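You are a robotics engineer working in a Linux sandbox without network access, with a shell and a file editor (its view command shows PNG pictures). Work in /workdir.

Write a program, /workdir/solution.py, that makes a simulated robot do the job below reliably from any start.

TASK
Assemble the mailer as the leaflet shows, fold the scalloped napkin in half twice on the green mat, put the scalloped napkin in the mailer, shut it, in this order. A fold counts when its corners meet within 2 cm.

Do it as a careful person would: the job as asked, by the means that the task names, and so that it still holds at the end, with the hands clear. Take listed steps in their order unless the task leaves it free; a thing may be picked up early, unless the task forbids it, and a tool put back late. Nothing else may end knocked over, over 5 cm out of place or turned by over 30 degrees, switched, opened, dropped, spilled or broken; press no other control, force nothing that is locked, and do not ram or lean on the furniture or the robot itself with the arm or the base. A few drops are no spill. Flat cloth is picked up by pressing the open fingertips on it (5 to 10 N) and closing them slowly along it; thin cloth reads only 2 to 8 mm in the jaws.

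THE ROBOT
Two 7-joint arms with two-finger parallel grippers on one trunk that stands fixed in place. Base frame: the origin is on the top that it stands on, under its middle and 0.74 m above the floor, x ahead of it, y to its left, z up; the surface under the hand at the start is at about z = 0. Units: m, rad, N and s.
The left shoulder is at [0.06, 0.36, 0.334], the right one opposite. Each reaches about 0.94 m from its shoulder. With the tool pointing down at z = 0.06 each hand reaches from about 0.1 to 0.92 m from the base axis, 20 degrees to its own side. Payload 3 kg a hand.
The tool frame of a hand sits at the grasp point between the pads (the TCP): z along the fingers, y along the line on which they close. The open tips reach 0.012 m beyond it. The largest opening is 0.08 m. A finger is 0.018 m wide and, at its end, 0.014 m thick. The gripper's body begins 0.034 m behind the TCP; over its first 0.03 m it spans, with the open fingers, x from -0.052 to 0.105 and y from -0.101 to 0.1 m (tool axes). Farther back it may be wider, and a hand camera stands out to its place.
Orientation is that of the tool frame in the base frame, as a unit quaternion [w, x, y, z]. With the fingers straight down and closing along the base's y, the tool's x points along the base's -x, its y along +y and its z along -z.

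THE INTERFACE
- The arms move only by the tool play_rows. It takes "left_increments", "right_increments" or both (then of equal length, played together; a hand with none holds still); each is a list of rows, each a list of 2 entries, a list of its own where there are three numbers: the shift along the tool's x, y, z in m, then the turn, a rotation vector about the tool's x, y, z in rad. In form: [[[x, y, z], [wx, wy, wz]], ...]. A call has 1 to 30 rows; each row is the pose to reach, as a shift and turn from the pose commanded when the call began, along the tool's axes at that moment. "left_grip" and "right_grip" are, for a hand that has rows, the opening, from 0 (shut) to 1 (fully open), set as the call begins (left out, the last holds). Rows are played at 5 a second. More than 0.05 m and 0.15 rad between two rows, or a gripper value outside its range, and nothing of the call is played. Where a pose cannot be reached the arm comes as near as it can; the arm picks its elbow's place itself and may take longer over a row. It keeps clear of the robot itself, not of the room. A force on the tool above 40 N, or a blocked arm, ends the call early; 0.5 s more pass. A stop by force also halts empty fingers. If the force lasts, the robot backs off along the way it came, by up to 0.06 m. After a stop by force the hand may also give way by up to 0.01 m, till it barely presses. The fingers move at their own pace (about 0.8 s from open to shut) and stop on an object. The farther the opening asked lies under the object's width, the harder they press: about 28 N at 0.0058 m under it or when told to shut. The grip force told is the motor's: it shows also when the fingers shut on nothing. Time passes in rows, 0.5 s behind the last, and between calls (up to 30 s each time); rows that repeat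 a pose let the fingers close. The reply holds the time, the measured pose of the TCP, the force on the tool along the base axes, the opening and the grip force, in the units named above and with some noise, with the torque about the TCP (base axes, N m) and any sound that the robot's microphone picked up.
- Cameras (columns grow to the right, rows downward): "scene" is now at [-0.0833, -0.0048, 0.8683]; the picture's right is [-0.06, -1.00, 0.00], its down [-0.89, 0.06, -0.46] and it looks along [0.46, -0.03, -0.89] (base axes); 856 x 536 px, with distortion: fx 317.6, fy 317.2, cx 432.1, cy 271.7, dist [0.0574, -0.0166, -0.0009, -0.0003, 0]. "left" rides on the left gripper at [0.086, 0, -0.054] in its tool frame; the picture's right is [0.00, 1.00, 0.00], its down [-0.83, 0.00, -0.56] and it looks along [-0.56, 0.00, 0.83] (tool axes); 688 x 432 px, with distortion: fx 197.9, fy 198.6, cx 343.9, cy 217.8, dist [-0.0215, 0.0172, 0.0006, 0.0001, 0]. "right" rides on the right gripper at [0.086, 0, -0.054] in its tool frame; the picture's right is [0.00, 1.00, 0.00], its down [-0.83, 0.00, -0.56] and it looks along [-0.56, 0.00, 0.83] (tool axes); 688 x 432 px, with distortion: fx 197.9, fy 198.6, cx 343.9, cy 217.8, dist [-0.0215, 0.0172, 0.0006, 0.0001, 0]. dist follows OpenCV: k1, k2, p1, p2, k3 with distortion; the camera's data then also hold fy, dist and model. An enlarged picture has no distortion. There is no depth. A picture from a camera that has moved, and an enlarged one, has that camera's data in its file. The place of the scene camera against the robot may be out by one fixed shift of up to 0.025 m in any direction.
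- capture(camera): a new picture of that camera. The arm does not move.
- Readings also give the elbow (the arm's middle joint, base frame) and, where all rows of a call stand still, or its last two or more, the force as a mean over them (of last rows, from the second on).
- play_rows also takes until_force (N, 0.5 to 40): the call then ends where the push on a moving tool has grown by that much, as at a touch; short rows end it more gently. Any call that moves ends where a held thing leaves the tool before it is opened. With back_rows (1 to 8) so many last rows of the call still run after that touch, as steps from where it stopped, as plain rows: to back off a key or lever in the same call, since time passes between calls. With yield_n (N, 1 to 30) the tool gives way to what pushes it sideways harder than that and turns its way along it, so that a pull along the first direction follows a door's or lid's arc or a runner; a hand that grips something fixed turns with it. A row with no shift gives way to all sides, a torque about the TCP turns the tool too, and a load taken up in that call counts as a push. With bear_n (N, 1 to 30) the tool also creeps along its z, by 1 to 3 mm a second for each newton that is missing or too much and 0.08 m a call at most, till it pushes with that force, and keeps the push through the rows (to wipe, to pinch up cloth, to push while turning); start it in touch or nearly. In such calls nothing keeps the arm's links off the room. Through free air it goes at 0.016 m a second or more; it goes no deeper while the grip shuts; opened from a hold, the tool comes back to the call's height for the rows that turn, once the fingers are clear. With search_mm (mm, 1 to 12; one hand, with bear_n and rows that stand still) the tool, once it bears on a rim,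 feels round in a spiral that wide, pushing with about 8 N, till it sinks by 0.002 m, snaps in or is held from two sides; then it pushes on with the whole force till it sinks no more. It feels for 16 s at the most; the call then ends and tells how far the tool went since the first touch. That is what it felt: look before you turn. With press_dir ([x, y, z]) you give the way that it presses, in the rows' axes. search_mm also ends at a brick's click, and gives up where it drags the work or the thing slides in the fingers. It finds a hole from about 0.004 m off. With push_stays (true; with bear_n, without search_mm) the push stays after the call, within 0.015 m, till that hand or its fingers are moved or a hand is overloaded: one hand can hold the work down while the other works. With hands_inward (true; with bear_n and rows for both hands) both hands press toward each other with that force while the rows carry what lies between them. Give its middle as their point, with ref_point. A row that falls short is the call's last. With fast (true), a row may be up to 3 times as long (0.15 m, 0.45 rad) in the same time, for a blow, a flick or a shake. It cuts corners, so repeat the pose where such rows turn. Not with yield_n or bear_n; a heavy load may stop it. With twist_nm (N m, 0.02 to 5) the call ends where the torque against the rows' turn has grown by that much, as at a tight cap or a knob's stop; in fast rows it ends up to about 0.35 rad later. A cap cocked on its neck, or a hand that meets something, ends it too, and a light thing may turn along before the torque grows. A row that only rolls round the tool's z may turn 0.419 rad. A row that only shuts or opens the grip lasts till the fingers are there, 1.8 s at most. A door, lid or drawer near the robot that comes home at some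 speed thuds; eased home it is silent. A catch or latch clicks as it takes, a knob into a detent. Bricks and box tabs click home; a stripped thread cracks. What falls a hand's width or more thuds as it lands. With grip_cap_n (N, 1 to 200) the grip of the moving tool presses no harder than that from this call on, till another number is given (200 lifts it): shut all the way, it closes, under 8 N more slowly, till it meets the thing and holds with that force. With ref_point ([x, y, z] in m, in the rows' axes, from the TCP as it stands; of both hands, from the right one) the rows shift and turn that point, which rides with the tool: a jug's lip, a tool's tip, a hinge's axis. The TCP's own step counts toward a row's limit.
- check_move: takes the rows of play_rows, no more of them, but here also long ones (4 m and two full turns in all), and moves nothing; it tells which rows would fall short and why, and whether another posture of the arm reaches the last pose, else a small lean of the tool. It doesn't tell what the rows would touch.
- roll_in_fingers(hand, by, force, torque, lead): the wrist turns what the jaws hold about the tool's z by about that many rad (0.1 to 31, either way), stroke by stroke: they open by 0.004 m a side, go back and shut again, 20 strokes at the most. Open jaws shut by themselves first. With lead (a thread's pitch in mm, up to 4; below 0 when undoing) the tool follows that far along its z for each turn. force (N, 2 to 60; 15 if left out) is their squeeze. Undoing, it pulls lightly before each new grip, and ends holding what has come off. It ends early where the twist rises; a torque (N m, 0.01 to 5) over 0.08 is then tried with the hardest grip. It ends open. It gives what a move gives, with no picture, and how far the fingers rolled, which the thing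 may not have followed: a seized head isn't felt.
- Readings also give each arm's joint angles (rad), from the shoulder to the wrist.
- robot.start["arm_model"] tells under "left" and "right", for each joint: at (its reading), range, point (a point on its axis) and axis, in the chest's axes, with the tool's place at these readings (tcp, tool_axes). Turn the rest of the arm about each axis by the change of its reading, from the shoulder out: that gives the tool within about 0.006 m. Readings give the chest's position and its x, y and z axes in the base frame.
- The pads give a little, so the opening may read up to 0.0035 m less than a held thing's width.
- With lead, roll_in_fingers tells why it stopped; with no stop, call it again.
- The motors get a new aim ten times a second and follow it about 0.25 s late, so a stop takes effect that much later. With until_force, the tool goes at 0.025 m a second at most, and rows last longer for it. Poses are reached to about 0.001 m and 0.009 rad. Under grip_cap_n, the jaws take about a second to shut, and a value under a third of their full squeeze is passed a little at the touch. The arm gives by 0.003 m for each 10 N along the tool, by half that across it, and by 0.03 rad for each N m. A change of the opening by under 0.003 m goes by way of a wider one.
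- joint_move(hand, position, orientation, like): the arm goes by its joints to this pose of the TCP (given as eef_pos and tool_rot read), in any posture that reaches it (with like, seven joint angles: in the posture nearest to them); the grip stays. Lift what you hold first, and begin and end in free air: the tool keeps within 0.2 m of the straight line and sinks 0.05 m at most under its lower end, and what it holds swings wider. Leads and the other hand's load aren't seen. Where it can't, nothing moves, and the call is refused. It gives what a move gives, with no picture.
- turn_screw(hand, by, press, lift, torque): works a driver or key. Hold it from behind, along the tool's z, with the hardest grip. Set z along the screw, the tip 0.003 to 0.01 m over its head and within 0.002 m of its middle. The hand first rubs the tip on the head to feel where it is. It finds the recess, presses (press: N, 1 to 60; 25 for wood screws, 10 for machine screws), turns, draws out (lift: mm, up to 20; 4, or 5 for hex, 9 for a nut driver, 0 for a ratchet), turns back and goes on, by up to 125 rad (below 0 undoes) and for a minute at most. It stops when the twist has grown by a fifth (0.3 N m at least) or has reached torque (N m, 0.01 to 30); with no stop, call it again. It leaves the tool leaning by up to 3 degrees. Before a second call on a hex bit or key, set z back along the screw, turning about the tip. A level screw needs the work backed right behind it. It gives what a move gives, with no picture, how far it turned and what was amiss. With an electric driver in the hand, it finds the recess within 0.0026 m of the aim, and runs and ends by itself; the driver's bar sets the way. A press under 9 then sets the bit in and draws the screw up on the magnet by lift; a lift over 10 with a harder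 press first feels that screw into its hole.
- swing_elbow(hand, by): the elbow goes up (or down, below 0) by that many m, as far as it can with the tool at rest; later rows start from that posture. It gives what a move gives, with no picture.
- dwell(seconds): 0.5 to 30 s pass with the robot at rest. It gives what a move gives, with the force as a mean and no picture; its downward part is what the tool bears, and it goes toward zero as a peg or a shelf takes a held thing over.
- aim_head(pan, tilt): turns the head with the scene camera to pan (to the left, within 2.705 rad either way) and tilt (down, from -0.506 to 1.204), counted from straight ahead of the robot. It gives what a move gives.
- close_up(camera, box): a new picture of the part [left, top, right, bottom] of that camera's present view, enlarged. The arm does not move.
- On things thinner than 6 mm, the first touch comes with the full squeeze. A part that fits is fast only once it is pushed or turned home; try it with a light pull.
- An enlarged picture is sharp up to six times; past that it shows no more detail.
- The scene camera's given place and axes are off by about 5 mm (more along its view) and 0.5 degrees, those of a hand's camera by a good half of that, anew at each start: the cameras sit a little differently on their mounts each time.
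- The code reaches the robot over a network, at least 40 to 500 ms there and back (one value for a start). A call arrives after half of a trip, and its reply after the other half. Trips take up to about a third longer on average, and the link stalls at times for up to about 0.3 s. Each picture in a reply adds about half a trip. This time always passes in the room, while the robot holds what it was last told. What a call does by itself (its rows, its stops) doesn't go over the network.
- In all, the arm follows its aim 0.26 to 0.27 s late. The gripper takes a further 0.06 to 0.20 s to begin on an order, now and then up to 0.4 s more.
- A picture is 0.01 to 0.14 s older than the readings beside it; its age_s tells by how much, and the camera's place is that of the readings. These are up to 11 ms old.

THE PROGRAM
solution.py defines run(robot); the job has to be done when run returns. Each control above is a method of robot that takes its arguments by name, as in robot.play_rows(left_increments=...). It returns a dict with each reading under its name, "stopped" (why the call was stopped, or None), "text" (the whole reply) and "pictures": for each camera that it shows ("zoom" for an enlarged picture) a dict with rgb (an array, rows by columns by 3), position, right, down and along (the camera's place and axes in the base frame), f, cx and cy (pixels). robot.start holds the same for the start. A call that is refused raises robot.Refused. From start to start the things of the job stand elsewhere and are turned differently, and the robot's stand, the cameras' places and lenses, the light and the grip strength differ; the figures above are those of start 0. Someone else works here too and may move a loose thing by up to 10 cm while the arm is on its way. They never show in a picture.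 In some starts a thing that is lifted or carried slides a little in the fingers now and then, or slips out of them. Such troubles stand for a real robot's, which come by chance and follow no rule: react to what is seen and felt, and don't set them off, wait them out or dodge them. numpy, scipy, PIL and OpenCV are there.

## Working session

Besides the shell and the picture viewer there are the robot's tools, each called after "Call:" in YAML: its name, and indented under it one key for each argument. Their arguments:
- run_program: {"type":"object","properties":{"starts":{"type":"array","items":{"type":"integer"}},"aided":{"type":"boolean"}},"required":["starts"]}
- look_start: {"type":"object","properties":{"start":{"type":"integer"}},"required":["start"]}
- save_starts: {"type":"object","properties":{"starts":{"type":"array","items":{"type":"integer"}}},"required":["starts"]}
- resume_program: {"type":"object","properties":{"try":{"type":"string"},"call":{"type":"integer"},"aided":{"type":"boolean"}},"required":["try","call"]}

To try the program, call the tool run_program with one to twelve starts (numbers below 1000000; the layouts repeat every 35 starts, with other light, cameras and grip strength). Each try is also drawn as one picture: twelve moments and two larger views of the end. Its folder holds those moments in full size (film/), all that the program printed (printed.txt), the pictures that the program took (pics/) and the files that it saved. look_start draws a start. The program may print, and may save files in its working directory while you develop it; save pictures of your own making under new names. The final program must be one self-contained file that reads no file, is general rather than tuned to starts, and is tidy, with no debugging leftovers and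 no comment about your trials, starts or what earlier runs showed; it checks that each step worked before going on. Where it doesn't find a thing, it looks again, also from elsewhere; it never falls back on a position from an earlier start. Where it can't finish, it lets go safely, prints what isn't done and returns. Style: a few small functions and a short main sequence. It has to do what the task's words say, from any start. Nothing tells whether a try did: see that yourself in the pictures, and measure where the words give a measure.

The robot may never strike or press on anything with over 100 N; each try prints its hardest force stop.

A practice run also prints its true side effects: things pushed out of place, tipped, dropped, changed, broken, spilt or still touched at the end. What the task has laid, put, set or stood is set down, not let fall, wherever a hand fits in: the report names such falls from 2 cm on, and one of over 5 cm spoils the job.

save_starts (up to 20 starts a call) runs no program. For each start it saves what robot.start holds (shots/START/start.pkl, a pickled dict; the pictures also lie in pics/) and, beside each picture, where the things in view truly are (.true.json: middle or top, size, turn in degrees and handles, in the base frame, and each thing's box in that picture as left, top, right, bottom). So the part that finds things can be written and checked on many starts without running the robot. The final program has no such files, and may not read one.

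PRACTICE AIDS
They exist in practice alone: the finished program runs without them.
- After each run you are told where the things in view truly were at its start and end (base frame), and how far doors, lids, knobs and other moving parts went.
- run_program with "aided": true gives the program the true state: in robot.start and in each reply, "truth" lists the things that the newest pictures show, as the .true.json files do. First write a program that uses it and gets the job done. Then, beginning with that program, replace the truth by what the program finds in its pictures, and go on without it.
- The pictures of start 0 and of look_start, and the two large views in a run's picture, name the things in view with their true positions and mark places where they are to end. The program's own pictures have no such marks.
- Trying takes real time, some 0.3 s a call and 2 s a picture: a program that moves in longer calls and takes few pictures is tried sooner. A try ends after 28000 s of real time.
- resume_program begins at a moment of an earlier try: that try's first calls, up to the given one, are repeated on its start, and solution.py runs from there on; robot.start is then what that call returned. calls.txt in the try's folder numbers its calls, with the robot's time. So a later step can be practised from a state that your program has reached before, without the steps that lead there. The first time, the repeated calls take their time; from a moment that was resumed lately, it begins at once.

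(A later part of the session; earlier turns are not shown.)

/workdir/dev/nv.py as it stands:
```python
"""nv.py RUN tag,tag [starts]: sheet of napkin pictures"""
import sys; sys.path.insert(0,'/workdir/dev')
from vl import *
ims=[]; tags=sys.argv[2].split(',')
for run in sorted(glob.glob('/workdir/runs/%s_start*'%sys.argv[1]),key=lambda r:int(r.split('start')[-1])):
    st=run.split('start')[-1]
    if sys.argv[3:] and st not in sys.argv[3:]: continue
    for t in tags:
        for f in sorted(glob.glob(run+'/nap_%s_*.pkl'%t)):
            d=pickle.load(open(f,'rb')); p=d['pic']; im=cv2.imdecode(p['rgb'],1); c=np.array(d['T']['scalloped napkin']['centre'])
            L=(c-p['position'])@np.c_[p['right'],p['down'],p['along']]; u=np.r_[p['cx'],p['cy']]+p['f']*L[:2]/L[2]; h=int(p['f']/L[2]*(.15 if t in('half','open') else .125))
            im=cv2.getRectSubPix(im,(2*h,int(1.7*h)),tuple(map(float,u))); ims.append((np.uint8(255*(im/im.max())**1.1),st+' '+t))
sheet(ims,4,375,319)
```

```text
truly, at the end (base frame, m): mailer middle [0.352, -0.278, 0.002], turned 118.0 degrees; scalloped napkin middle [0.353, 0.045, 0.015], its own corners [[0.423, 0.0, 0.012], [0.416, 0.048, 0.004], [0.404, 0.039, 0.004], [0.393, 0.017, 0.004]], 22% lying open; green mat top [0.32, 0.13, 0.003], turned -90.0 degrees; mailer inside top [0.348, -0.28, 0.003], turned 118.0 degrees; round seal middle [0.387, 0.425, 0.05], turned -90.0 degrees; mailer front wall middle [0.449, -0.226, 0.002], turned to 0.0 degrees (shut 90.0, open 0.0); mailer left outer wall middle [0.41, -0.386, 0.002], turned to 0.0 degrees (shut 90.0, open 0.0); mailer left front ear middle [0.511, -0.345, 0.002], turned to -0.0 degrees (shut 90.0, open 0.0); seal block middle [0.415, 0.425, 0.025], turned -90.0 degrees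; mailer left wall top middle [0.422, -0.41, 0.002], turned to 0.0 degrees (shut 90.0, open 0.0); mailer right outer wall middle [0.295, -0.17, 0.002], turned to 0.0 degrees (shut 90.0, open 0.0); mailer right front ear middle [0.386, -0.108, 0.002], turned to -0.0 degrees (shut 90.0, open 0.0); mailer left inner wall middle [0.435, -0.434, 0.002], turned to 0.0 degrees (shut 90.0, open 0.0); mailer back wall middle [0.254, -0.33, 0.002], turned to -0.0 degrees (shut 90.0, open 0.0); mailer right wall top middle [0.282, -0.146, 0.002], turned to 0.0 degrees (shut 90.0, open 0.0); teal hemmed napkin middle [0.244, 0.436, 0.002], its own corners [[0.179, 0.493, 0.001], [0.178, 0.488, 0.002], [0.183, 0.489, 0.003], [0.184, 0.491, 0.003]], 27% lying open
truly, parts that move: mailer left front ear turns from 90 (shut) to 0 (open) degrees: -0 at the start, -0 to -0 on the way, -0 at the end; mailer left outer wall turns from 90 (shut) to 0 (open) degrees: 0 at the start, 0 to 0 on the way, 0 at the end; mailer left wall top turns from 90 (shut) to 0 (open) degrees: 0 at the start, 0 to 0 on the way, 0 at the end; mailer left inner wall turns from 90 (shut) to 0 (open) degrees: 0 at the start, 0 to 0 on the way, 0 at the end; mailer front wall turns from 90 (shut) to 0 (open) degrees: 0 at the start, 0 to 0 on the way, 0 at the end; mailer left back ear turns from 90 (shut) to 0 (open) degrees: 0 at the start, 0 to 0 on the way, 0 at the end; mailer back wall turns from 90 (shut) to 0 (open) degrees: -0 at the start, -0 to -0 on the way, -0 at the end; mailer right front ear turns from 90 (shut) to 0 (open) degrees: -0 at the start, -0 to -0 on the way, -0 at the end
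variant (42, 1.1, 0, (116, 30, 0)) left
F4 T0.04 t0.0 w1.6 | F5 T0.07 t0.2 w1.5 | 
#32 half [[93,125,4],[96,-120,4],[103,-118,5],[88,126,5]] span 246
F21 T0.38 t-1.0 w2.7 | 
#51 rel [[94,-124,10],[97,-128,4],[103,-127,5],[97,-131,11]] span 11
#58 quarter [[95,-125,8],[97,-128,4],[103,-127,5],[97,-132,7]] span 9
F6 T0.16 t0.0 w1.8 | 
#75 up [[100,-142,57],[101,-82,36],[88,-91,4],[75,-115,4]] span 75
#81 laid [[103,-130,12],[96,-82,4],[84,-91,4],[73,-113,4]] span 49
stops

start 8: the program ran to its end; ended at 146 s after 89 calls; force stops 7, the hardest at 42 N; side effects: none; picture: runs/067_start8/film.png
truly, at the start (base frame, m): mailer middle [0.394, -0.209, 0.002], turned 87.0 degrees; scalloped napkin middle [0.366, 0.229, 0.003], its own corners [[0.237, 0.351, 0.004], [0.243, 0.106, 0.004], [0.49, 0.111, 0.004], [0.484, 0.355, 0.004]], 100% lying open; green mat top [0.37, 0.23, 0.003], turned -90.0 degrees; mailer inside top [0.39, -0.209, 0.003], turned 87.0 degrees; mailer leaflet middle [0.631, 0.242, 0.133], turned -88.0 degrees; mailer front wall middle [0.505, -0.215, 0.002], turned to 0.0 degrees (shut 90.0, open 0.0); mailer left front ear middle [0.497, -0.349, 0.002], turned to -0.0 degrees (shut 90.0, open 0.0); mailer left outer wall middle [0.388, -0.331, 0.002], turned to 0.0 degrees (shut 90.0, open 0.0); mailer right front ear middle [0.511, -0.081, 0.002], turned to -0.0 degrees (shut 90.0, open 0.0); mailer left wall top middle [0.387, -0.359, 0.002], turned to 0.0 degrees (shut 90.0, open 0.0); mailer left inner wall middle [0.385, -0.386, 0.002], turned to 0.0 degrees (shut 90.0, open 0.0); mailer right outer wall middle [0.401, -0.087, 0.002], turned to 0.0 degrees (shut 90.0, open 0.0); mailer right wall top middle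 [0.402, -0.059, 0.002], turned to 0.0 degrees (shut 90.0, open 0.0); mailer back wall middle [0.284, -0.203, 0.002], turned to -0.0 degrees (shut 90.0, open 0.0); mailer right inner wall middle [0.404, -0.033, 0.002], turned to 0.0 degrees (shut 90.0, open 0.0); round seal middle [0.437, 0.525, 0.05], turned -90.0 degrees
truly, at the end (base frame, m): mailer middle [0.394, -0.209, 0.002], turned 87.0 degrees; scalloped napkin middle [0.414, 0.14, 0.012], its own corners [[0.465, 0.082, 0.014], [0.462, 0.098, 0.004], [0.471, 0.081, 0.004], [0.468, 0.083, 0.013]], 23% lying open; green mat top [0.37, 0.23, 0.003], turned -90.0 degrees; mailer inside top [0.39, -0.209, 0.003], turned 87.0 degrees; round seal middle [0.437, 0.525, 0.05], turned -90.0 degrees; mailer right outer wall middle [0.401, -0.087, 0.002], turned to 0.0 degrees (shut 90.0, open 0.0); mailer front wall middle [0.505, -0.215, 0.002], turned to 0.0 degrees (shut 90.0, open 0.0); mailer right wall top middle [0.402, -0.059, 0.002], turned to 0.0 degrees (shut 90.0, open 0.0); mailer right front ear middle [0.511, -0.081, 0.002], turned to -0.0 degrees (shut 90.0, open 0.0); mailer right inner wall middle [0.404, -0.033, 0.002], turned to 0.0 degrees (shut 90.0, open 0.0); mailer back wall middle [0.284, -0.203, 0.002], turned to -0.0 degrees (shut 90.0, open 0.0); seal block middle [0.465, 0.525, 0.025], turned -90.0 degrees; mailer right back ear middle [0.292, -0.07, 0.002], turned to 0.0 degrees (shut 90.0, open 0.0); mailer left outer wall middle [0.388, -0.331, 0.002], turned to 0.0 degrees (shut 90.0, open 0.0); teal hemmed napkin middle [0.294, 0.536, 0.002], its own corners [[0.229, 0.593, 0.001], [0.228, 0.588, 0.002], [0.233, 0.589, 0.003], [0.234, 0.591, 0.003]], 27% lying open; mailer left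 wall top middle [0.387, -0.359, 0.002], turned to 0.0 degrees (shut 90.0, open 0.0)
truly, parts that move: mailer front wall turns from 90 (shut) to 0 (open) degrees: 0 at the start, 0 to 0 on the way, 0 at the end; mailer left front ear turns from 90 (shut) to 0 (open) degrees: -0 at the start, -0 to -0 on the way, -0 at the end; mailer left outer wall turns from 90 (shut) to 0 (open) degrees: 0 at the start, 0 to 0 on the way, 0 at the end; mailer right front ear turns from 90 (shut) to 0 (open) degrees: -0 at the start, -0 to -0 on the way, -0 at the end; mailer left wall top turns from 90 (shut) to 0 (open) degrees: 0 at the start, 0 to 0 on the way, 0 at the end; mailer left inner wall turns from 90 (shut) to 0 (open) degrees: 0 at the start, 0 to 0 on the way, 0 at the end; mailer right outer wall turns from 90 (shut) to 0 (open) degrees: 0 at the start, 0 to 0 on the way, 0 at the end; mailer right wall top turns from 90 (shut) to 0 (open) degrees: 0 at the start, 0 to 0 on the way, 0 at the end
variant (42, 1.1, 0, (120, 30, -1)) left
F4 T-0.05 t-0.1 w1.7 | S s s2 w1.4 | 
#34 half [[93,124,4],[98,-120,4],[96,-122,5],[91,122,5]] span 246
F6 T0.16 t-1.2 s27 s13 w2.8 | 
#56 rel [[85,-129,11],[98,-129,4],[97,-134,5],[88,-133,9]] span 15
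#63 quarter [[85,-135,11],[98,-129,4],[97,-134,5],[88,-134,7]] span 16
F5 T0.07 t-0.3 w2.7 | 
#81 up [[91,-145,55],[94,-115,40],[95,-116,38],[94,-145,51]] span 34
#87 laid [[95,-148,14],[92,-132,4],[101,-149,4],[98,-147,13]] span 19
stops #21 touch:3 #22 touch:3 #23 gather:9 #24 gather:12 #41 touch:3 #47 gather:6 #49 gather:6

start 9: the program ran to its end; ended at 129 s after 94 calls; force stops 0; side effects: none; picture: runs/067_start9/film.png
truly, at the start (base frame, m): mailer middle [0.337, -0.364, 0.002], turned 120.0 degrees; scalloped napkin middle [0.316, 0.129, 0.003], its own corners [[0.187, 0.251, 0.004], [0.193, 0.006, 0.004], [0.44, 0.011, 0.004], [0.434, 0.255, 0.004]], 100% lying open; green mat top [0.32, 0.13, 0.003], turned -90.0 degrees; mailer inside top [0.333, -0.366, 0.003], turned 120.0 degrees; mailer leaflet middle [0.588, 0.126, 0.133], turned -91.0 degrees; mailer left inner wall middle [0.424, -0.518, 0.002], turned to 0.0 degrees (shut 90.0, open 0.0); mailer left wall top middle [0.411, -0.495, 0.002], turned to 0.0 degrees (shut 90.0, open 0.0); mailer left outer wall middle [0.397, -0.471, 0.002], turned to 0.0 degrees (shut 90.0, open 0.0); mailer left front ear middle [0.498, -0.427, 0.002], turned to -0.0 degrees (shut 90.0, open 0.0); mailer left back ear middle [0.308, -0.534, 0.002], turned to 0.0 degrees (shut 90.0, open 0.0); mailer front wall middle [0.433, -0.31, 0.002], turned to 0.0 degrees (shut 90.0, open 0.0); mailer back wall middle [0.24, -0.419, 0.002], turned to -0.0 degrees (shut 90.0, open 0.0); mailer right outer wall middle [0.276, -0.258, 0.002], turned to 0.0 degrees (shut 90.0, open 0.0); mailer lid middle [0.146, -0.472, 0.002], turned to 0.0 degrees (shut 90.0, open 0.0); mailer right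 front ear middle [0.366, -0.194, 0.002], turned to -0.0 degrees (shut 90.0, open 0.0); mailer right wall top middle [0.263, -0.234, 0.002], turned to 0.0 degrees (shut 90.0, open 0.0)
truly, at the end (base frame, m): mailer middle [0.337, -0.364, 0.002], turned 120.0 degrees; scalloped napkin middle [0.355, 0.126, 0.006], its own corners [[0.396, 0.248, 0.004], [0.415, 0.007, 0.004], [0.422, 0.012, 0.004], [0.397, 0.251, 0.004]], 48% lying open; green mat top [0.32, 0.13, 0.003], turned -90.0 degrees; mailer inside top [0.333, -0.366, 0.003], turned 120.0 degrees; mailer front wall middle [0.433, -0.31, 0.002], turned to 0.0 degrees (shut 90.0, open 0.0); round seal middle [0.387, 0.425, 0.05], turned -90.0 degrees; mailer right front ear middle [0.366, -0.194, 0.002], turned to -0.0 degrees (shut 90.0, open 0.0); seal block middle [0.415, 0.425, 0.025], turned -90.0 degrees; mailer right outer wall middle [0.276, -0.258, 0.002], turned to 0.0 degrees (shut 90.0, open 0.0); mailer right wall top middle [0.263, -0.234, 0.002], turned to 0.0 degrees (shut 90.0, open 0.0); mailer left front ear middle [0.498, -0.427, 0.002], turned to -0.0 degrees (shut 90.0, open 0.0); mailer right inner wall middle [0.25, -0.21, 0.002], turned to 0.0 degrees (shut 90.0, open 0.0); teal hemmed napkin middle [0.244, 0.436, 0.002], its own corners [[0.179, 0.493, 0.001], [0.178, 0.488, 0.002], [0.183, 0.489, 0.003], [0.184, 0.491, 0.003]], 27% lying open; mailer left outer wall middle [0.397, -0.471, 0.002], turned to 0.0 degrees (shut 90.0, open 0.0); mailer left wall top middle [0.411, -0.495, 0.002], turned to 0.0 degrees (shut 90.0, open 0.0); mailer back wall middle [0.24, -0.419, 0.002], turned to -0.0 degrees (shut 90.0, open 0.0)
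truly, parts that move: mailer left inner wall turns from 90 (shut) to 0 (open) degrees: 0 at the start, 0 to 0 on the way, 0 at the end; mailer left wall top turns from 90 (shut) to 0 (open) degrees: 0 at the start, 0 to 0 on the way, 0 at the end; mailer left outer wall turns from 90 (shut) to 0 (open) degrees: 0 at the start, 0 to 0 on the way, 0 at the end; mailer left front ear turns from 90 (shut) to 0 (open) degrees: -0 at the start, -0 to -0 on the way, -0 at the end; mailer left back ear turns from 90 (shut) to 0 (open) degrees: 0 at the start, 0 to 0 on the way, 0 at the end; mailer front wall turns from 90 (shut) to 0 (open) degrees: 0 at the start, 0 to 0 on the way, 0 at the end; mailer back wall turns from 90 (shut) to 0 (open) degrees: -0 at the start, -0 to -0 on the way, -0 at the end; mailer right outer wall turns from 90 (shut) to 0 (open) degrees: 0 at the start, 0 to 0 on the way, 0 at the end
variant (34, 0, 0, (110, 44, 0)) right
F5 T-0.01 t0.1 w1.5 | F4 T0.04 t0.0 w1.6 | 
#34 half [[92,123,4],[95,-122,4],[100,-119,5],[87,125,5]] span 247
F5 T0.18 t-0.1 w7.2 | F7 T0.05 t-1.4 w7.1 | F6 T-0.02 t-1.3 w7.2 | #92 quarter [[76,118,4],[95,-123,4],[102,-118,4],[77,121,4]] span 245
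stops

start 10: the program ran to its end; ended at 142 s after 92 calls; force stops 11, the hardest at 40 N; side effects: none; picture: runs/067_start10/film.png
truly, at the start (base frame, m): mailer middle [0.39, -0.248, 0.002], turned 137.0 degrees; scalloped napkin middle [0.366, 0.179, 0.003], its own corners [[0.237, 0.301, 0.004], [0.243, 0.056, 0.004], [0.49, 0.061, 0.004], [0.484, 0.305, 0.004]], 100% lying open; green mat top [0.37, 0.18, 0.003], turned -90.0 degrees; mailer inside top [0.388, -0.251, 0.003], turned 137.0 degrees; mailer leaflet middle [0.634, 0.227, 0.133], turned -87.0 degrees; mailer left outer wall middle [0.479, -0.332, 0.002], turned to 0.0 degrees (shut 90.0, open 0.0); mailer left wall top middle [0.499, -0.351, 0.002], turned to 0.0 degrees (shut 90.0, open 0.0); mailer left inner wall middle [0.519, -0.37, 0.002], turned to 0.0 degrees (shut 90.0, open 0.0); mailer left front ear middle [0.563, -0.261, 0.002], turned to -0.0 degrees (shut 90.0, open 0.0); mailer front wall middle [0.466, -0.168, 0.002], turned to 0.0 degrees (shut 90.0, open 0.0); mailer left back ear middle [0.412, -0.42, 0.002], turned to 0.0 degrees (shut 90.0, open 0.0); mailer back wall middle [0.314, -0.329, 0.002], turned to -0.0 degrees (shut 90.0, open 0.0); mailer right outer wall middle [0.301, -0.164, 0.002], turned to 0.0 degrees (shut 90.0, open 0.0); seal block middle [0.465, 0.475, 0.025], turned -90.0 degrees; round seal middle [0.437, 0.475, 0.05], turned -90.0 degrees; mailer right front ear middle [0.368, -0.077, 0.002], turned to -0.0 degrees (shut 90.0, open 0.0)
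truly, at the end (base frame, m): mailer middle [0.39, -0.248, 0.002], turned 137.0 degrees; scalloped napkin middle [0.404, 0.179, 0.006], its own corners [[0.451, 0.299, 0.004], [0.461, 0.06, 0.004], [0.467, 0.062, 0.005], [0.447, 0.302, 0.012]], 47% lying open; green mat top [0.37, 0.18, 0.003], turned -90.0 degrees; mailer inside top [0.388, -0.251, 0.003], turned 137.0 degrees; mailer front wall middle [0.466, -0.168, 0.002], turned to 0.0 degrees (shut 90.0, open 0.0); round seal middle [0.437, 0.475, 0.05], turned -90.0 degrees; mailer left outer wall middle [0.479, -0.332, 0.002], turned to 0.0 degrees (shut 90.0, open 0.0); mailer right outer wall middle [0.301, -0.164, 0.002], turned to 0.0 degrees (shut 90.0, open 0.0); mailer left front ear middle [0.563, -0.261, 0.002], turned to -0.0 degrees (shut 90.0, open 0.0); mailer back wall middle [0.314, -0.329, 0.002], turned to -0.0 degrees (shut 90.0, open 0.0); mailer left wall top middle [0.499, -0.351, 0.002], turned to 0.0 degrees (shut 90.0, open 0.0); mailer right front ear middle [0.368, -0.077, 0.002], turned to -0.0 degrees (shut 90.0, open 0.0); seal block middle [0.465, 0.475, 0.025], turned -90.0 degrees; mailer right wall top middle [0.282, -0.145, 0.002], turned to 0.0 degrees (shut 90.0, open 0.0); teal hemmed napkin middle [0.294, 0.486, 0.002], its own corners [[0.229, 0.543, 0.001], [0.228, 0.538, 0.002], [0.233, 0.539, 0.003], [0.234, 0.541, 0.003]], 27% lying open; mailer left inner wall middle [0.519, -0.37, 0.002], turned to 0.0 degrees (shut 90.0, open 0.0)
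truly, parts that move: mailer left outer wall turns from 90 (shut) to 0 (open) degrees: 0 at the start, 0 to 0 on the way, 0 at the end; mailer left wall top turns from 90 (shut) to 0 (open) degrees: 0 at the start, 0 to 0 on the way, 0 at the end; mailer left inner wall turns from 90 (shut) to 0 (open) degrees: 0 at the start, 0 to 0 on the way, 0 at the end; mailer left front ear turns from 90 (shut) to 0 (open) degrees: -0 at the start, -0 to -0 on the way, -0 at the end; mailer front wall turns from 90 (shut) to 0 (open) degrees: 0 at the start, 0 to 0 on the way, 0 at the end; mailer left back ear turns from 90 (shut) to 0 (open) degrees: 0 at the start, 0 to 0 on the way, 0 at the end; mailer back wall turns from 90 (shut) to 0 (open) degrees: -0 at the start, -0 to -0 on the way, -0 at the end; mailer right outer wall turns from 90 (shut) to 0 (open) degrees: 0 at the start, 0 to 0 on the way, 0 at the end
variant (34, 0, 0, (116, 30, 0)) left
F5 T-0.01 t-0.0 w1.6 | S s w1.8 | 
#33 half [[92,124,4],[91,-120,4],[96,-120,5],[87,125,5]] span 245
S s26 w2.0 | F9 T-0.03 t-1.3 s26 s20 s13 s7 s0 w2.1 | F6 T0.04 t-1.3 w2.2 | #90 quarter [[81,119,4],[91,-120,4],[97,-118,5],[77,122,12]] span 243
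stops #20 touch:3 #21 touch:3 #22 gather:9 #41 touch:3 #43 touch:3 #45 gather:6 #62 gather:6 #63 gather:6 #64 gather:6 #65 gather:6 #66 gather:6

start 22: the program ran to its end; ended at 157 s after 98 calls; force stops 10, the hardest at 40 N; side effects: none; picture: runs/067_start22/film.png
truly, at the start (base frame, m): mailer middle [0.241, -0.179, 0.002], turned -144.0 degrees; scalloped napkin middle [0.366, 0.279, 0.003], its own corners [[0.237, 0.401, 0.004], [0.243, 0.156, 0.004], [0.49, 0.161, 0.004], [0.484, 0.405, 0.004]], 100% lying open; green mat top [0.37, 0.28, 0.003], turned -90.0 degrees; mailer inside top [0.244, -0.182, 0.003], turned -144.0 degrees; mailer leaflet middle [0.637, 0.284, 0.133], turned -89.0 degrees; mailer left back ear middle [0.414, -0.188, 0.002], turned to 0.0 degrees (shut 90.0, open 0.0); mailer left lid wing middle [0.458, -0.299, 0.002], turned to 0.0 degrees (shut 90.0, open 0.0); mailer left inner wall middle [0.384, -0.075, 0.002], turned to 0.0 degrees (shut 90.0, open 0.0); round seal middle [0.437, 0.575, 0.05], turned -90.0 degrees; mailer left wall top middle [0.362, -0.091, 0.002], turned to 0.0 degrees (shut 90.0, open 0.0); seal block middle [0.465, 0.575, 0.025], turned -90.0 degrees; mailer left outer wall middle [0.34, -0.107, 0.002], turned to 0.0 degrees (shut 90.0, open 0.0); mailer lid middle [0.371, -0.356, 0.002], turned to 0.0 degrees (shut 90.0, open 0.0); mailer back wall middle [0.306, -0.268, 0.002], turned to -0.0 degrees (shut 90.0, open 0.0); mailer tuck flap middle [0.433, -0.441, 0.002], turned to 0.0 degrees (shut 90.0, open 0.0); mailer left front ear middle [0.285, -0.012, 0.002], turned to -0.0 degrees (shut 90.0, open 0.0)
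truly, at the end (base frame, m): mailer middle [0.241, -0.179, 0.002], turned -144.0 degrees; scalloped napkin middle [0.407, 0.285, 0.006], its own corners [[0.451, 0.406, 0.004], [0.468, 0.167, 0.004], [0.473, 0.17, 0.004], [0.449, 0.406, 0.005]], 47% lying open; green mat top [0.37, 0.28, 0.003], turned -90.0 degrees; mailer left inner wall middle [0.384, -0.075, 0.002], turned to 0.0 degrees (shut 90.0, open 0.0); mailer left wall top middle [0.362, -0.091, 0.002], turned to 0.0 degrees (shut 90.0, open 0.0); mailer left back ear middle [0.414, -0.188, 0.002], turned to 0.0 degrees (shut 90.0, open 0.0); mailer left outer wall middle [0.34, -0.107, 0.002], turned to 0.0 degrees (shut 90.0, open 0.0); round seal middle [0.437, 0.575, 0.05], turned -90.0 degrees; seal block middle [0.465, 0.575, 0.025], turned -90.0 degrees; teal hemmed napkin middle [0.294, 0.586, 0.002], its own corners [[0.229, 0.643, 0.001], [0.228, 0.638, 0.002], [0.233, 0.639, 0.003], [0.234, 0.641, 0.003]], 27% lying open; mailer left front ear middle [0.285, -0.012, 0.002], turned to -0.0 degrees (shut 90.0, open 0.0); mailer left lid wing middle [0.458, -0.299, 0.002], turned to 0.0 degrees (shut 90.0, open 0.0); mailer back wall middle [0.306, -0.268, 0.002], turned to -0.0 degrees (shut 90.0, open 0.0); purple hemmed napkin middle [0.454, 0.731, 0.002], its own corners [[0.391, 0.791, 0.001], [0.39, 0.785, 0.002], [0.395, 0.786, 0.003], [0.395, 0.788, 0.003]], 27% lying open; mailer lid middle [0.371, -0.356, 0.002], turned to 0.0 degrees (shut 90.0, open 0.0); mailer front wall middle [0.176, -0.09, 0.002], turned to 0.0 degrees (shut 90.0, open 0.0)
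truly, parts that move: mailer left back ear turns from 90 (shut) to 0 (open) degrees: 0 at the start, 0 to 0 on the way, 0 at the end; mailer left lid wing turns from 90 (shut) to 0 (open) degrees: 0 at the start, 0 to 0 on the way, 0 at the end; mailer left inner wall turns from 90 (shut) to 0 (open) degrees: 0 at the start, 0 to 0 on the way, 0 at the end; mailer left wall top turns from 90 (shut) to 0 (open) degrees: 0 at the start, 0 to 0 on the way, 0 at the end; mailer left outer wall turns from 90 (shut) to 0 (open) degrees: 0 at the start, 0 to 0 on the way, 0 at the end; mailer lid turns from 90 (shut) to 0 (open) degrees: 0 at the start, 0 to 0 on the way, 0 at the end; mailer back wall turns from 90 (shut) to 0 (open) degrees: -0 at the start, -0 to -0 on the way, -0 at the end; mailer tuck flap turns from 90 (shut) to 0 (open) degrees: 0 at the start, 0 to 0 on the way, 0 at the end
variant (34, 0, 0, (120, 30, -1)) left
F4 T-0.03 t-0.1 w1.7 | S s w0.0 | S w1.8 | 
#43 half [[92,125,4],[97,-119,4],[103,-118,4],[88,126,5]] span 245
F18 T0.40 t-0.1 w7.5 | F6 T-0.11 t-1.4 s13 w7.0 | F12 T-0.06 t-1.3 s26 s13 s7 w7.6 | #96 quarter [[81,126,4],[98,-113,4],[103,-110,4],[79,126,5]] span 240
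stops #17 touch:3 #20 touch:3 #21 touch:3 #22 gather:9 #29 touch:3 #31 touch:3 #70 gather:6 #84 gather:6 #86 gather:6 #87 gather:6
```

```bash
cd /workdir
python3 dev/nv.py 067 rel,quarter,up,laid 6 7 8
```

```text
(no output)
```

View /tmp/a.png

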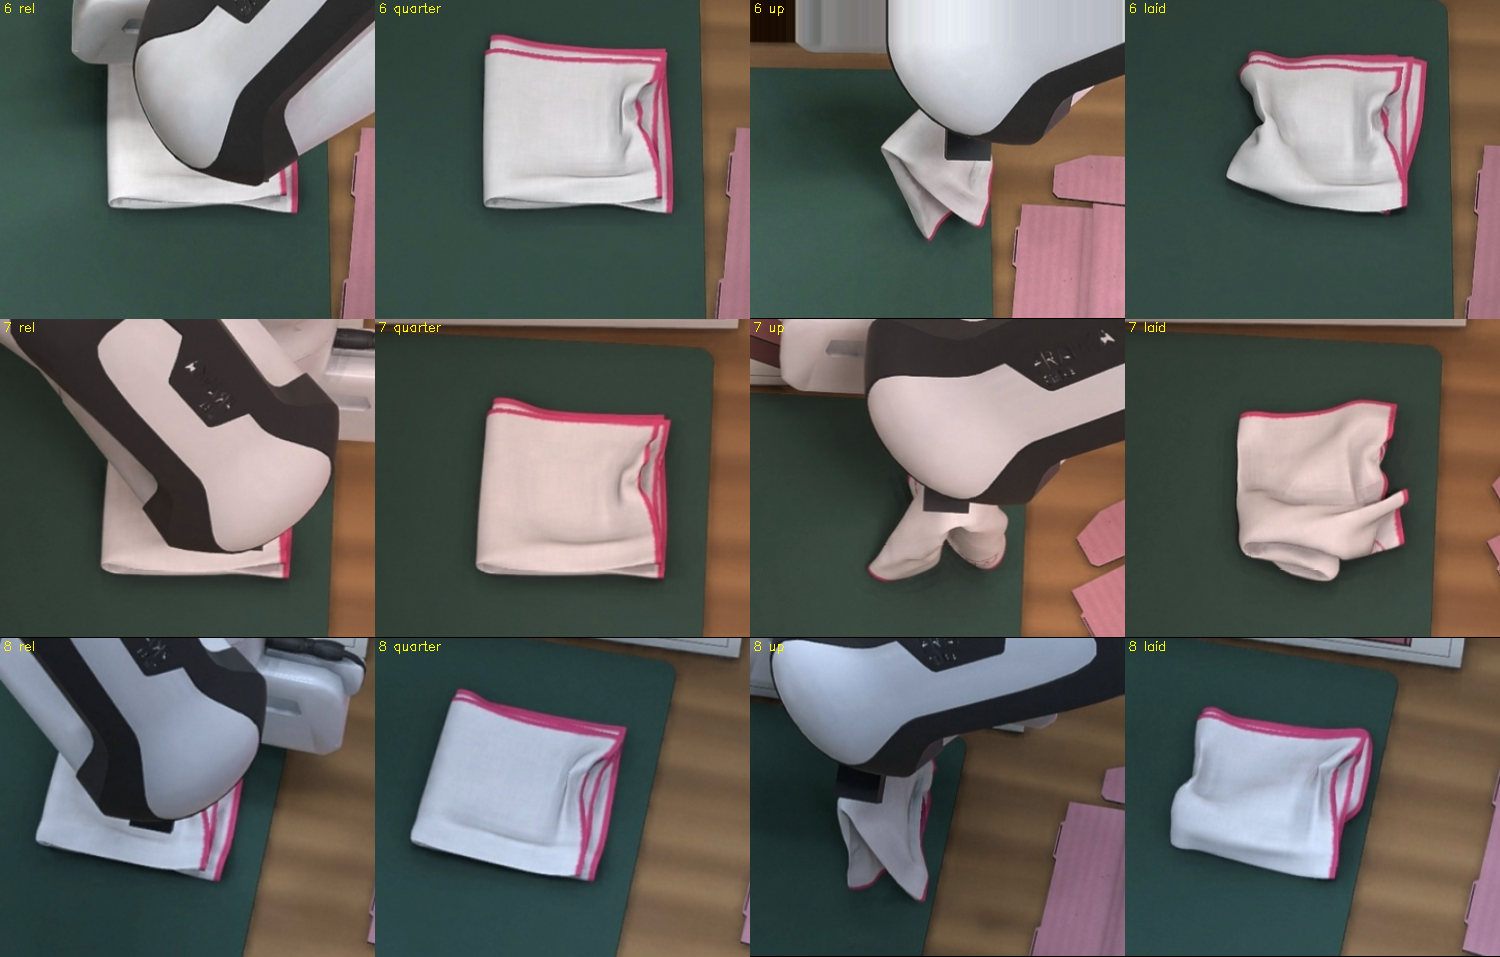

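```bash
cd /workdir; ls runs/067_start5; sed -n 14,34p runs/067_start5/log.txt | cut -c1-260; grep -n "def best_route" -A75 src/plan.py
```

```text
calls.txt
film
film.png
log.txt
nap_open_1.pkl
pics
printed.txt
solution.py
#15 25s gather:9  R[-1,0,6] w1.7 
#16 26s gather:15  R[1,0,0] w1.5 
#17 27s gather:1  L[0,0,0] w23.8 
#18 29s touch:1  
#19 30s touch:3  
#20 31s touch:3  L[0,0,2] w23.8 
#21 33s touch:3  L[0,-1,1] w23.8 stopped in row 3 (left hand): the force on the tool passed its limit at 40 N (the readings are from after the stop); the commanded pose is now the mea
#22 34s touch:3  L[-7,1,26] w23.8 stopped in row 2 (left hand): the force on the tool passed its limit at 40 N (the readings are from after the stop); the commanded pose is now the mea
#23 36s gather:9  L[-1,-1,0] w0.0 R[1,0,-2] w1.5 stopped in row 6 (left hand): the force on the tool passed its limit at 40 N (the readings are from after the stop); the commanded pose is now the mea
#24 38s gather:12  L[-12,1,40] w0.0 
#25 39s gather:15  L[0,0,0] w0.0 
#26 41s gather:1  L[0,0,0] w24.0 
#27 42s touch:1  
#28 43s touch:3  
#29 45s touch:3  L[-1,1,2] w24.0 
#30 46s touch:3  stopped in row 3 (left hand): the force on the tool passed its limit at 40 N (the readings are from after the stop); the commanded pose is now the mea
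#31 47s touch:3  stopped in row 2 (left hand): the force on the tool passed its limit at 40 N (the readings are from after the stop); the commanded pose is now the mea
#32 48s gather:9  L[1,0,11] w10.4 stopped in row 3 (left hand): the force on the tool passed its limit at 40 N (the readings are from after the stop); the commanded pose is now the mea
#33 51s gather:12  L[1,1,1] w0.1 
#34 53s gather:15  L[0,0,0] w0.1 
#35 55s gather:1  L[0,0,-1] w23.8 
147:def best_route(rig, hand, goal):
148-    """Postures on the way up, across and down to `goal` that keep clear of things; and the room to spare."""
149-    arm, start = rig.arms[hand], posture(rig, hand)
150-    end = arm.reach(goal[None], rig.swing[hand])
151-    ups, downs = raised(arm, start, rig.aim[hand]), raised(arm, end, goal)
152-    middles = np.array([(up + down) / 2 for up in ups for down in downs])
153-    poses = arm.forward(middles)[0]
154-    detours = [arm.solve(middles, shift(*by) @ poses, 6, rig.swing[hand])[0]
155-               for by in ((0, 0, .1), (.12, 0, 0), (-.12, 0, 0), (0, .12, 0), (0, -.12, 0))]
156-    routes = np.array([(start[0], ups[i // len(downs)], middle, downs[i % len(downs)], end[0])
157-                       for some in [middles] + detours for i, middle in enumerate(some)])
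158-    card = as_balls(card_points(rig.box, rig.folds, 0.02))
159-    neighbour = rig.arms[other(hand)].balls(posture(rig, other(hand)))[0]
160-    spare, walls, tips = np.ones(len(routes)), np.ones(len(routes)), []
161-    for leg, count in enumerate((2, 8, 8, 3)):
162-        for t in np.linspace(0, 1, count + 1)[:-1] + 0.5 / count:
163-            room, balls = arm_gap(rig, hand, (1 - t) * routes[:, leg] + t * routes[:, leg + 1])
164-            near = apart(balls[:, 8:] if leg in (1, 2) else balls[:, 8:-12], card) + 0.01
165-            low = balls[:, -12:, 2].min(1) - 0.02 if leg in (1, 2) else room
166-            spare = np.min([spare, room, near, low, apart(balls[:, 8:], neighbour) + 0.01], 0)
167-            walls = np.minimum(walls, room_gap(rig, balls[:, 8:]) + 0.01 * (leg == 0))
168-            tips.append(balls[:, -1, :3])
169-    effort = np.linalg.norm(np.diff(tips, axis=0), axis=2).sum(0) + 0.2 * (np.arange(len(routes)) >= len(middles))
170-    best = np.argmin(effort + 30 * np.maximum(0, CLEAR - spare) + 100 * np.maximum(0, 0.01 - walls))
171-    if walls[best] < 0 or spare[best] < -0.04:
172-        raise Failed('the %s hand has no clear way' % hand)
173-    return routes[best, [1, 3] if best < len(middles) else [1, 2, 3]], spare[best]
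174-
175-
176-def travel(rig, hand, goal, grip=None):
177-    if isinstance(rig, Rehearsal):
178-        return rig.jump(hand, goal)
179-    far, turn = gap(shift(z=goal[2, 3] - rig.aim[hand][2, 3]) @ rig.aim[hand], goal)
180-    if far < 0.03 and turn < 0.2:
181-        return rig.go(hand, shift(z=max(0., rig.aim[hand][2, 3] - goal[2, 3])) @ goal, goal, grip=grip, speed=0.12)
182-    postures, rig.spare = best_route(rig, hand, goal)
183-    rise = max(0., rig.arms[hand].forward(postures)[0][0, 2, 3] - rig.aim[hand][2, 3])
184-    if rise > 0.01 or grip is not None and abs(grip - rig.width(hand)) > 0.005:
185-        rig.go(hand, shift(z=rise) @ rig.aim[hand], grip=grip)
186-    for q in postures[1:]:
187-        rig.swing_to(hand, q)
188-    rig.go(hand, goal, grip=grip)
189-
190-
191-class Rehearsal(Rig):
192-    """Stands in for the robot and notes the poses that a step asks for, in the mailer's frame."""
193-
194-    def __init__(self, rig):
195-        self.box, self.folds, self.packed = np.eye(4), dict(rig.folds), rig.packed
196-        self.aim, self.moments, self.holder, self.clicked = {}, [], None, set()
197-        self.margin = 0.
198-
199-    def call(self, control, **arguments):
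200-        pass
201-
202-    def settle(self, hand):
203-        pass
204-
205-    def width(self, hand):
206-        return CARD
207-
208-    def force(self, hand):
209-        return np.zeros(3)
210-
211-    def heard(self, sound):
212-        return True
213-
214-    def jump(self, hand, goal):
215-        self.aim[hand] = goal
216-        self.moments.append((hand, goal, True, dict(self.folds)))
217-
218-    def move(self, paths, folding=(), **options):
219-        before = dict(self.folds)
220-        if 'bear_n' in options:     # the robot does not steer its elbows in such calls
221-            self.margin = 0.008
222-        for hand, path in paths.items():
```

```bash
cd /workdir; sed -n 1,135p src/plan.py
```

```text
# ---------------------------------------------------------------- reach and clearance

BACK_WALL, SIDE_WALL = 0.38, 0.83     # from the middle of the mat
MAT = 0.158                           # half its size
CLEAR, AMPLE = 0.03, 0.04             # room to spare that will do, and past which more is no better
GRIPS = [('left', -1), ('right', 1), ('left', 1), ('right', -1)]     # hand and end of the front wall
STRETCHED = 0.467                     # elbow angle of an arm at its full length


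class Arm:
    """Kinematics of one arm, for many postures at once."""

    def __init__(self, start, hand):
        model, chest = start['arm_model'][hand], vec(*start['chest position'])
        self.side = 1 if hand == 'left' else -1
        self.zero = vec(*model['at'])
        self.low, self.high = np.transpose(model['range'])
        self.points = model['point'] + chest
        self.axes = model['axis'] / np.linalg.norm(model['axis'], axis=1, keepdims=True)
        self.tool = shift(*(model['tcp'] + chest))
        self.tool[:3, :3] = Rotation.from_matrix(np.transpose(model['tool_axes'])).as_matrix()
        self.inward = -self.side * np.sign(self.forward(np.array([[0, 0, 0, 1.5, 0, 1.5, 0]]))[2][5, 0, 1])

    def forward(self, q):
        """Tool poses, and a point and the direction of every joint axis."""
        pose, points, axes = np.tile(np.eye(4), (len(q), 1, 1)), [], []
        for point, axis, angle in zip(self.points, self.axes, (q - self.zero).T):
            points.append(pose[:, :3] @ np.r_[point, 1])
            axes.append(pose[:, :3, :3] @ axis)
            joint = np.tile(np.eye(4), (len(q), 1, 1))
            joint[:, :3, :3] = Rotation.from_rotvec(np.outer(angle, axis)).as_matrix()
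            joint[:, :3, 3] = point - joint[:, :3, :3] @ point
            pose = pose @ joint
        return pose @ self.tool, np.array(points), np.array(axes)

    def solve(self, q, goals, rounds=4, swing=None):
        """Postures near `q` that reach the goals, and by how much they miss them.

        `swing` asks for an elbow that far out of the upright plane through shoulder and wrist.
        """
        low, high = self.low + 0.02, self.high - 0.02
        for left in range(rounds, -1, -1):
            pose, points, axes = self.forward(q)
            turn = Rotation.from_matrix(goals[:, :3, :3] @ pose[:, :3, :3].transpose(0, 2, 1)).as_rotvec()
            error = np.c_[goals[:, :3, 3] - pose[:, :3, 3], 0.3 * turn]
            if not left:
                return q, np.linalg.norm(error, axis=1)
            slope = np.concatenate([np.cross(axes, pose[:, :3, 3] - points), 0.3 * axes], 2).transpose(1, 2, 0)
            eased = (slope * np.clip(np.minimum(q - low, high - q) / 0.3, 0.02, 1)[:, None]).transpose(0, 2, 1)
            inverse = eased @ np.linalg.inv(slope @ eased + 1e-4 * np.eye(6))
            drift = 0.3 * (np.maximum(0, 0.5 - q + low) - np.maximum(0, 0.5 - high + q))
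            if swing is not None:
                out = np.cross(UP, points[5] - points[0]) * self.side
                out /= np.linalg.norm(out, axis=1, keepdims=True)
                lever = (np.cross(axes[:3], points[3] - points[:3]) * out).sum(2).T
                drift[:, :3] += 10 * lever * (swing - ((points[3] - points[0]) * out).sum(1))[:, None]
            step = (inverse @ error[..., None] + (left > 2) * (np.eye(7) - inverse @ slope) @ drift[..., None])[..., 0]
            q = np.clip(q + step / np.maximum(1, abs(step).max(1, keepdims=True) / 0.3), low, high)

    def reach(self, goals, swing=0.):
        """Elbow-up postures for the goals, found afresh."""
        wrist = goals[:, :3, 3] - 0.2 * goals[:, :3, 2] - self.points[0]
        q = np.tile([0, 0.3, 0, 2.2, 0, 0.64, 0], (len(goals), 1))
        q[:, 0] = np.arctan2(wrist[:, 1], wrist[:, 0]) * np.sign(self.axes[0, 2])
        pose, _, axes = self.forward(q)
        roll = np.radians(facing_of(goals) - facing_of(pose)) * np.sign(axes[6, :, 2])
        middle = (self.low[6] + self.high[6]) / 2
        q[:, 6] = (roll - middle + np.pi) % (2 * np.pi) - np.pi + middle
        return self.solve(np.clip(q, self.low + 0.05, self.high - 0.05), goals, 14, swing)[0]

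    def balls(self, q):
        """The arm as balls (x, y, z, radius): 4 column, 4 upper arm, 13 forearm, 15 hand, 2 fingers."""
        pose, p, a = self.forward(q)
        bulge = p[5] + 0.075 * self.inward * a[5]

        def hand(x, y, z):
            return pose[:, :3] @ (x, y, z, 1)
        links = [(p[0] - 0.22 * UP, p[0], .085, 4), (p[1], p[2], .075, 4),
                 (p[3] - .055 * a[3], p[3] + .055 * a[3], .065, 2), (bulge + .4 * (p[3] - p[5]), bulge, .05, 3),
                 (p[3], p[4], .065, 6), (p[5] - .03 * a[5], p[5] + .03 * a[5], .06, 2),
                 (hand(0, 0, -.25), hand(0, 0, -.12), .052, 4), (hand(.085, 0, -.068),) * 2 + (.022, 1),
                 (hand(-.02, -.075, -.061), hand(-.02, .075, -.061), .027, 5),
                 (hand(.01, -.075, -.061), hand(.01, .075, -.061), .027, 5),
                 (hand(0, -.04, 0), hand(0, .04, 0), .012, 2)]
        return np.stack([np.c_[start + t * (end - start), np.full(len(q), radius)]
                         for start, end, radius, count in links for t in np.linspace(0, 1, count)], 1)


def facing_of(poses):
    """Direction of the camera side of hands, as it would be if they stood upright."""
    x, z = poses[..., :3, 0], poses[..., :3, 2]
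    x = x - x[..., 2:] * (z - UP) / (z[..., 2:] - 1)
    return np.degrees(np.arctan2(x[..., 1], x[..., 0]))


def as_balls(points):
    return np.concatenate([points, np.zeros(points.shape[:-1] + (1,))], -1)


def seen_from(places, balls):
    return np.concatenate([(balls[..., :3] - places[:, None, :3, 3]) @ places[:, :3, :3], balls[..., 3:]], -1)


def apart(a, b):
    """Least gap between two sets of balls, for each of many cases."""
    centres = a[..., :, None, :3].astype('f4') - b[..., None, :, :3].astype('f4')
    gaps = np.sqrt(np.einsum('...i,...i', centres, centres)) - a[..., :, None, 3] - b[..., None, :, 3]
    return gaps.min((-1, -2), initial=1.)


def room_gap(rig, balls):
    x, y, z, radius = np.moveaxis(balls, -1, 0)
    front, end = rig.leaflet
    leaflet = np.linalg.norm(np.maximum(0, [0.93 * (front + 0.4 * z - x), end - y, z - 0.265]), axis=0) + 0.01
    return (np.min([rig.mat[0] + BACK_WALL - x, y - rig.mat[1] + SIDE_WALL - 0.015, leaflet], 0) - radius).min(-1)


def arm_gap(rig, hand, q):
    """How much an arm in the postures `q` has to spare, and its balls."""
    arm = rig.arms[hand]
    balls = arm.balls(q)
    pole = np.hypot(balls[:, 8:, 0] + 0.05, balls[:, 8:, 1]) - balls[:, 8:, 3] - 0.02
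    bend = q[:, 3] - STRETCHED
    return np.min([0.4 * np.minimum(q - arm.low, arm.high - q).min(1) - 0.01, 0.09 * bend * abs(bend) + 0.014,
                   apart(balls[:, 19:], balls[:, :5]), room_gap(rig, balls[:, 8:]), pole.min(1)], 0), balls


def posture(rig, hand):
    return np.array([rig.now[hand + '_joint angles']])


def other(hand):
    return HANDS[hand == 'left']
```

```bash
cd /workdir; for r in 065 067; do for s in 0 1 2 3 4 5 7 8 10 22; do echo -n "$r.$s: "; grep -a "touch:\|gather:9\|pinch:7" runs/${r}_start$s/log.txt | awk '{printf "%s", ($3=="touch:1"?" | ":" "); f="."; for(i=4;i<=NF;i++){ if($i ~ /^L\[/){split($i,a,","); f=a[3]; sub(/\]/,"",f)} }; printf "%s%s%s", ($3 ~ /touch/?"":"c"), f, ($0 ~ /stopped/?"!":"")}' | cut -c1-170; echo; done; done
```

```text
065.0:  | . . . . c.! | . . 5 c6 | . . . . . . | . . . . c.!

065.1:  | . . . c. | . . . c. | . . .! 3 11! | . . . . 5 4 8

065.2:  | . . . . . c. | . 2 . 3 12! 10! | . . 7

065.3:  | . . . . c. | . 4 c5 | . . . . . . .

065.4:  | . . . . . . c. | . . 3 c4 | . . . . .

065.5:  | . . . . c. | . . . . 0! 0! | . . 2 5

065.7:  | . . . c. | . . 4 4 c3 | . . . 22

065.8:  | . . . . . . c. | . . . 44! 10! | . . 3 4! 2 . 51

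065.10:  | . . . -2 . . c. | . -1 2 .! .! | . . . 9 c5 | . . . 4 9 | . . . c.

065.22:  | . . . . c. | . . 1! 0 4! | . . 2 7 | . . . . . c.!

067.0:  | -1 . -1 . c.! | . . 6 c1! | . . . . . . . | . . . . . . | . . . . . . | . . . 0 -2

067.1:  | . . . .! . .! c. | 0 2 . 2! 3 2 2 3 2! 14! c6! | . . . . 1! 5! c4! | . . . . | . . . . | . . . . . . . | . . . . | . . . . .

067.2:  | . . . . . . c. | . . . 1! 1! c0! | 0 . 4 6 | . . . . . .

067.3:  | . . c. | . . . 4! 2! c2! | . . . . . . | . . . . | . . . .

067.4:  | . . . . c.! | . . . 4 c4 | . . 1 . | . . -1 . . | . . . . .

067.5:  | . . . . . . c. | . . 2 1! 26! c0! | . . 2 .! .! c11! | 2 . 2 2 -1! .! c2! | . . . . .! .! c2!

067.7:  | . . . . . c. | . . 3 2 5 c4 | . . 21 | . . . . .

067.8:  | . . . . . c. | . . . -1 24! 42! c19! | . 2 5! 4 4 6 | . . . . . .

067.10:  | . . . . . c. | . . . 14! 3! c2! | . . 3 .! 4 2! | . . . 2 9 | . . . 7

067.22:  | . . . c. | . . 2! . . 1! .! c1! | . . . 2! . 3! c5 | . 0 18 | . . 2 6 | . . 2 13
```

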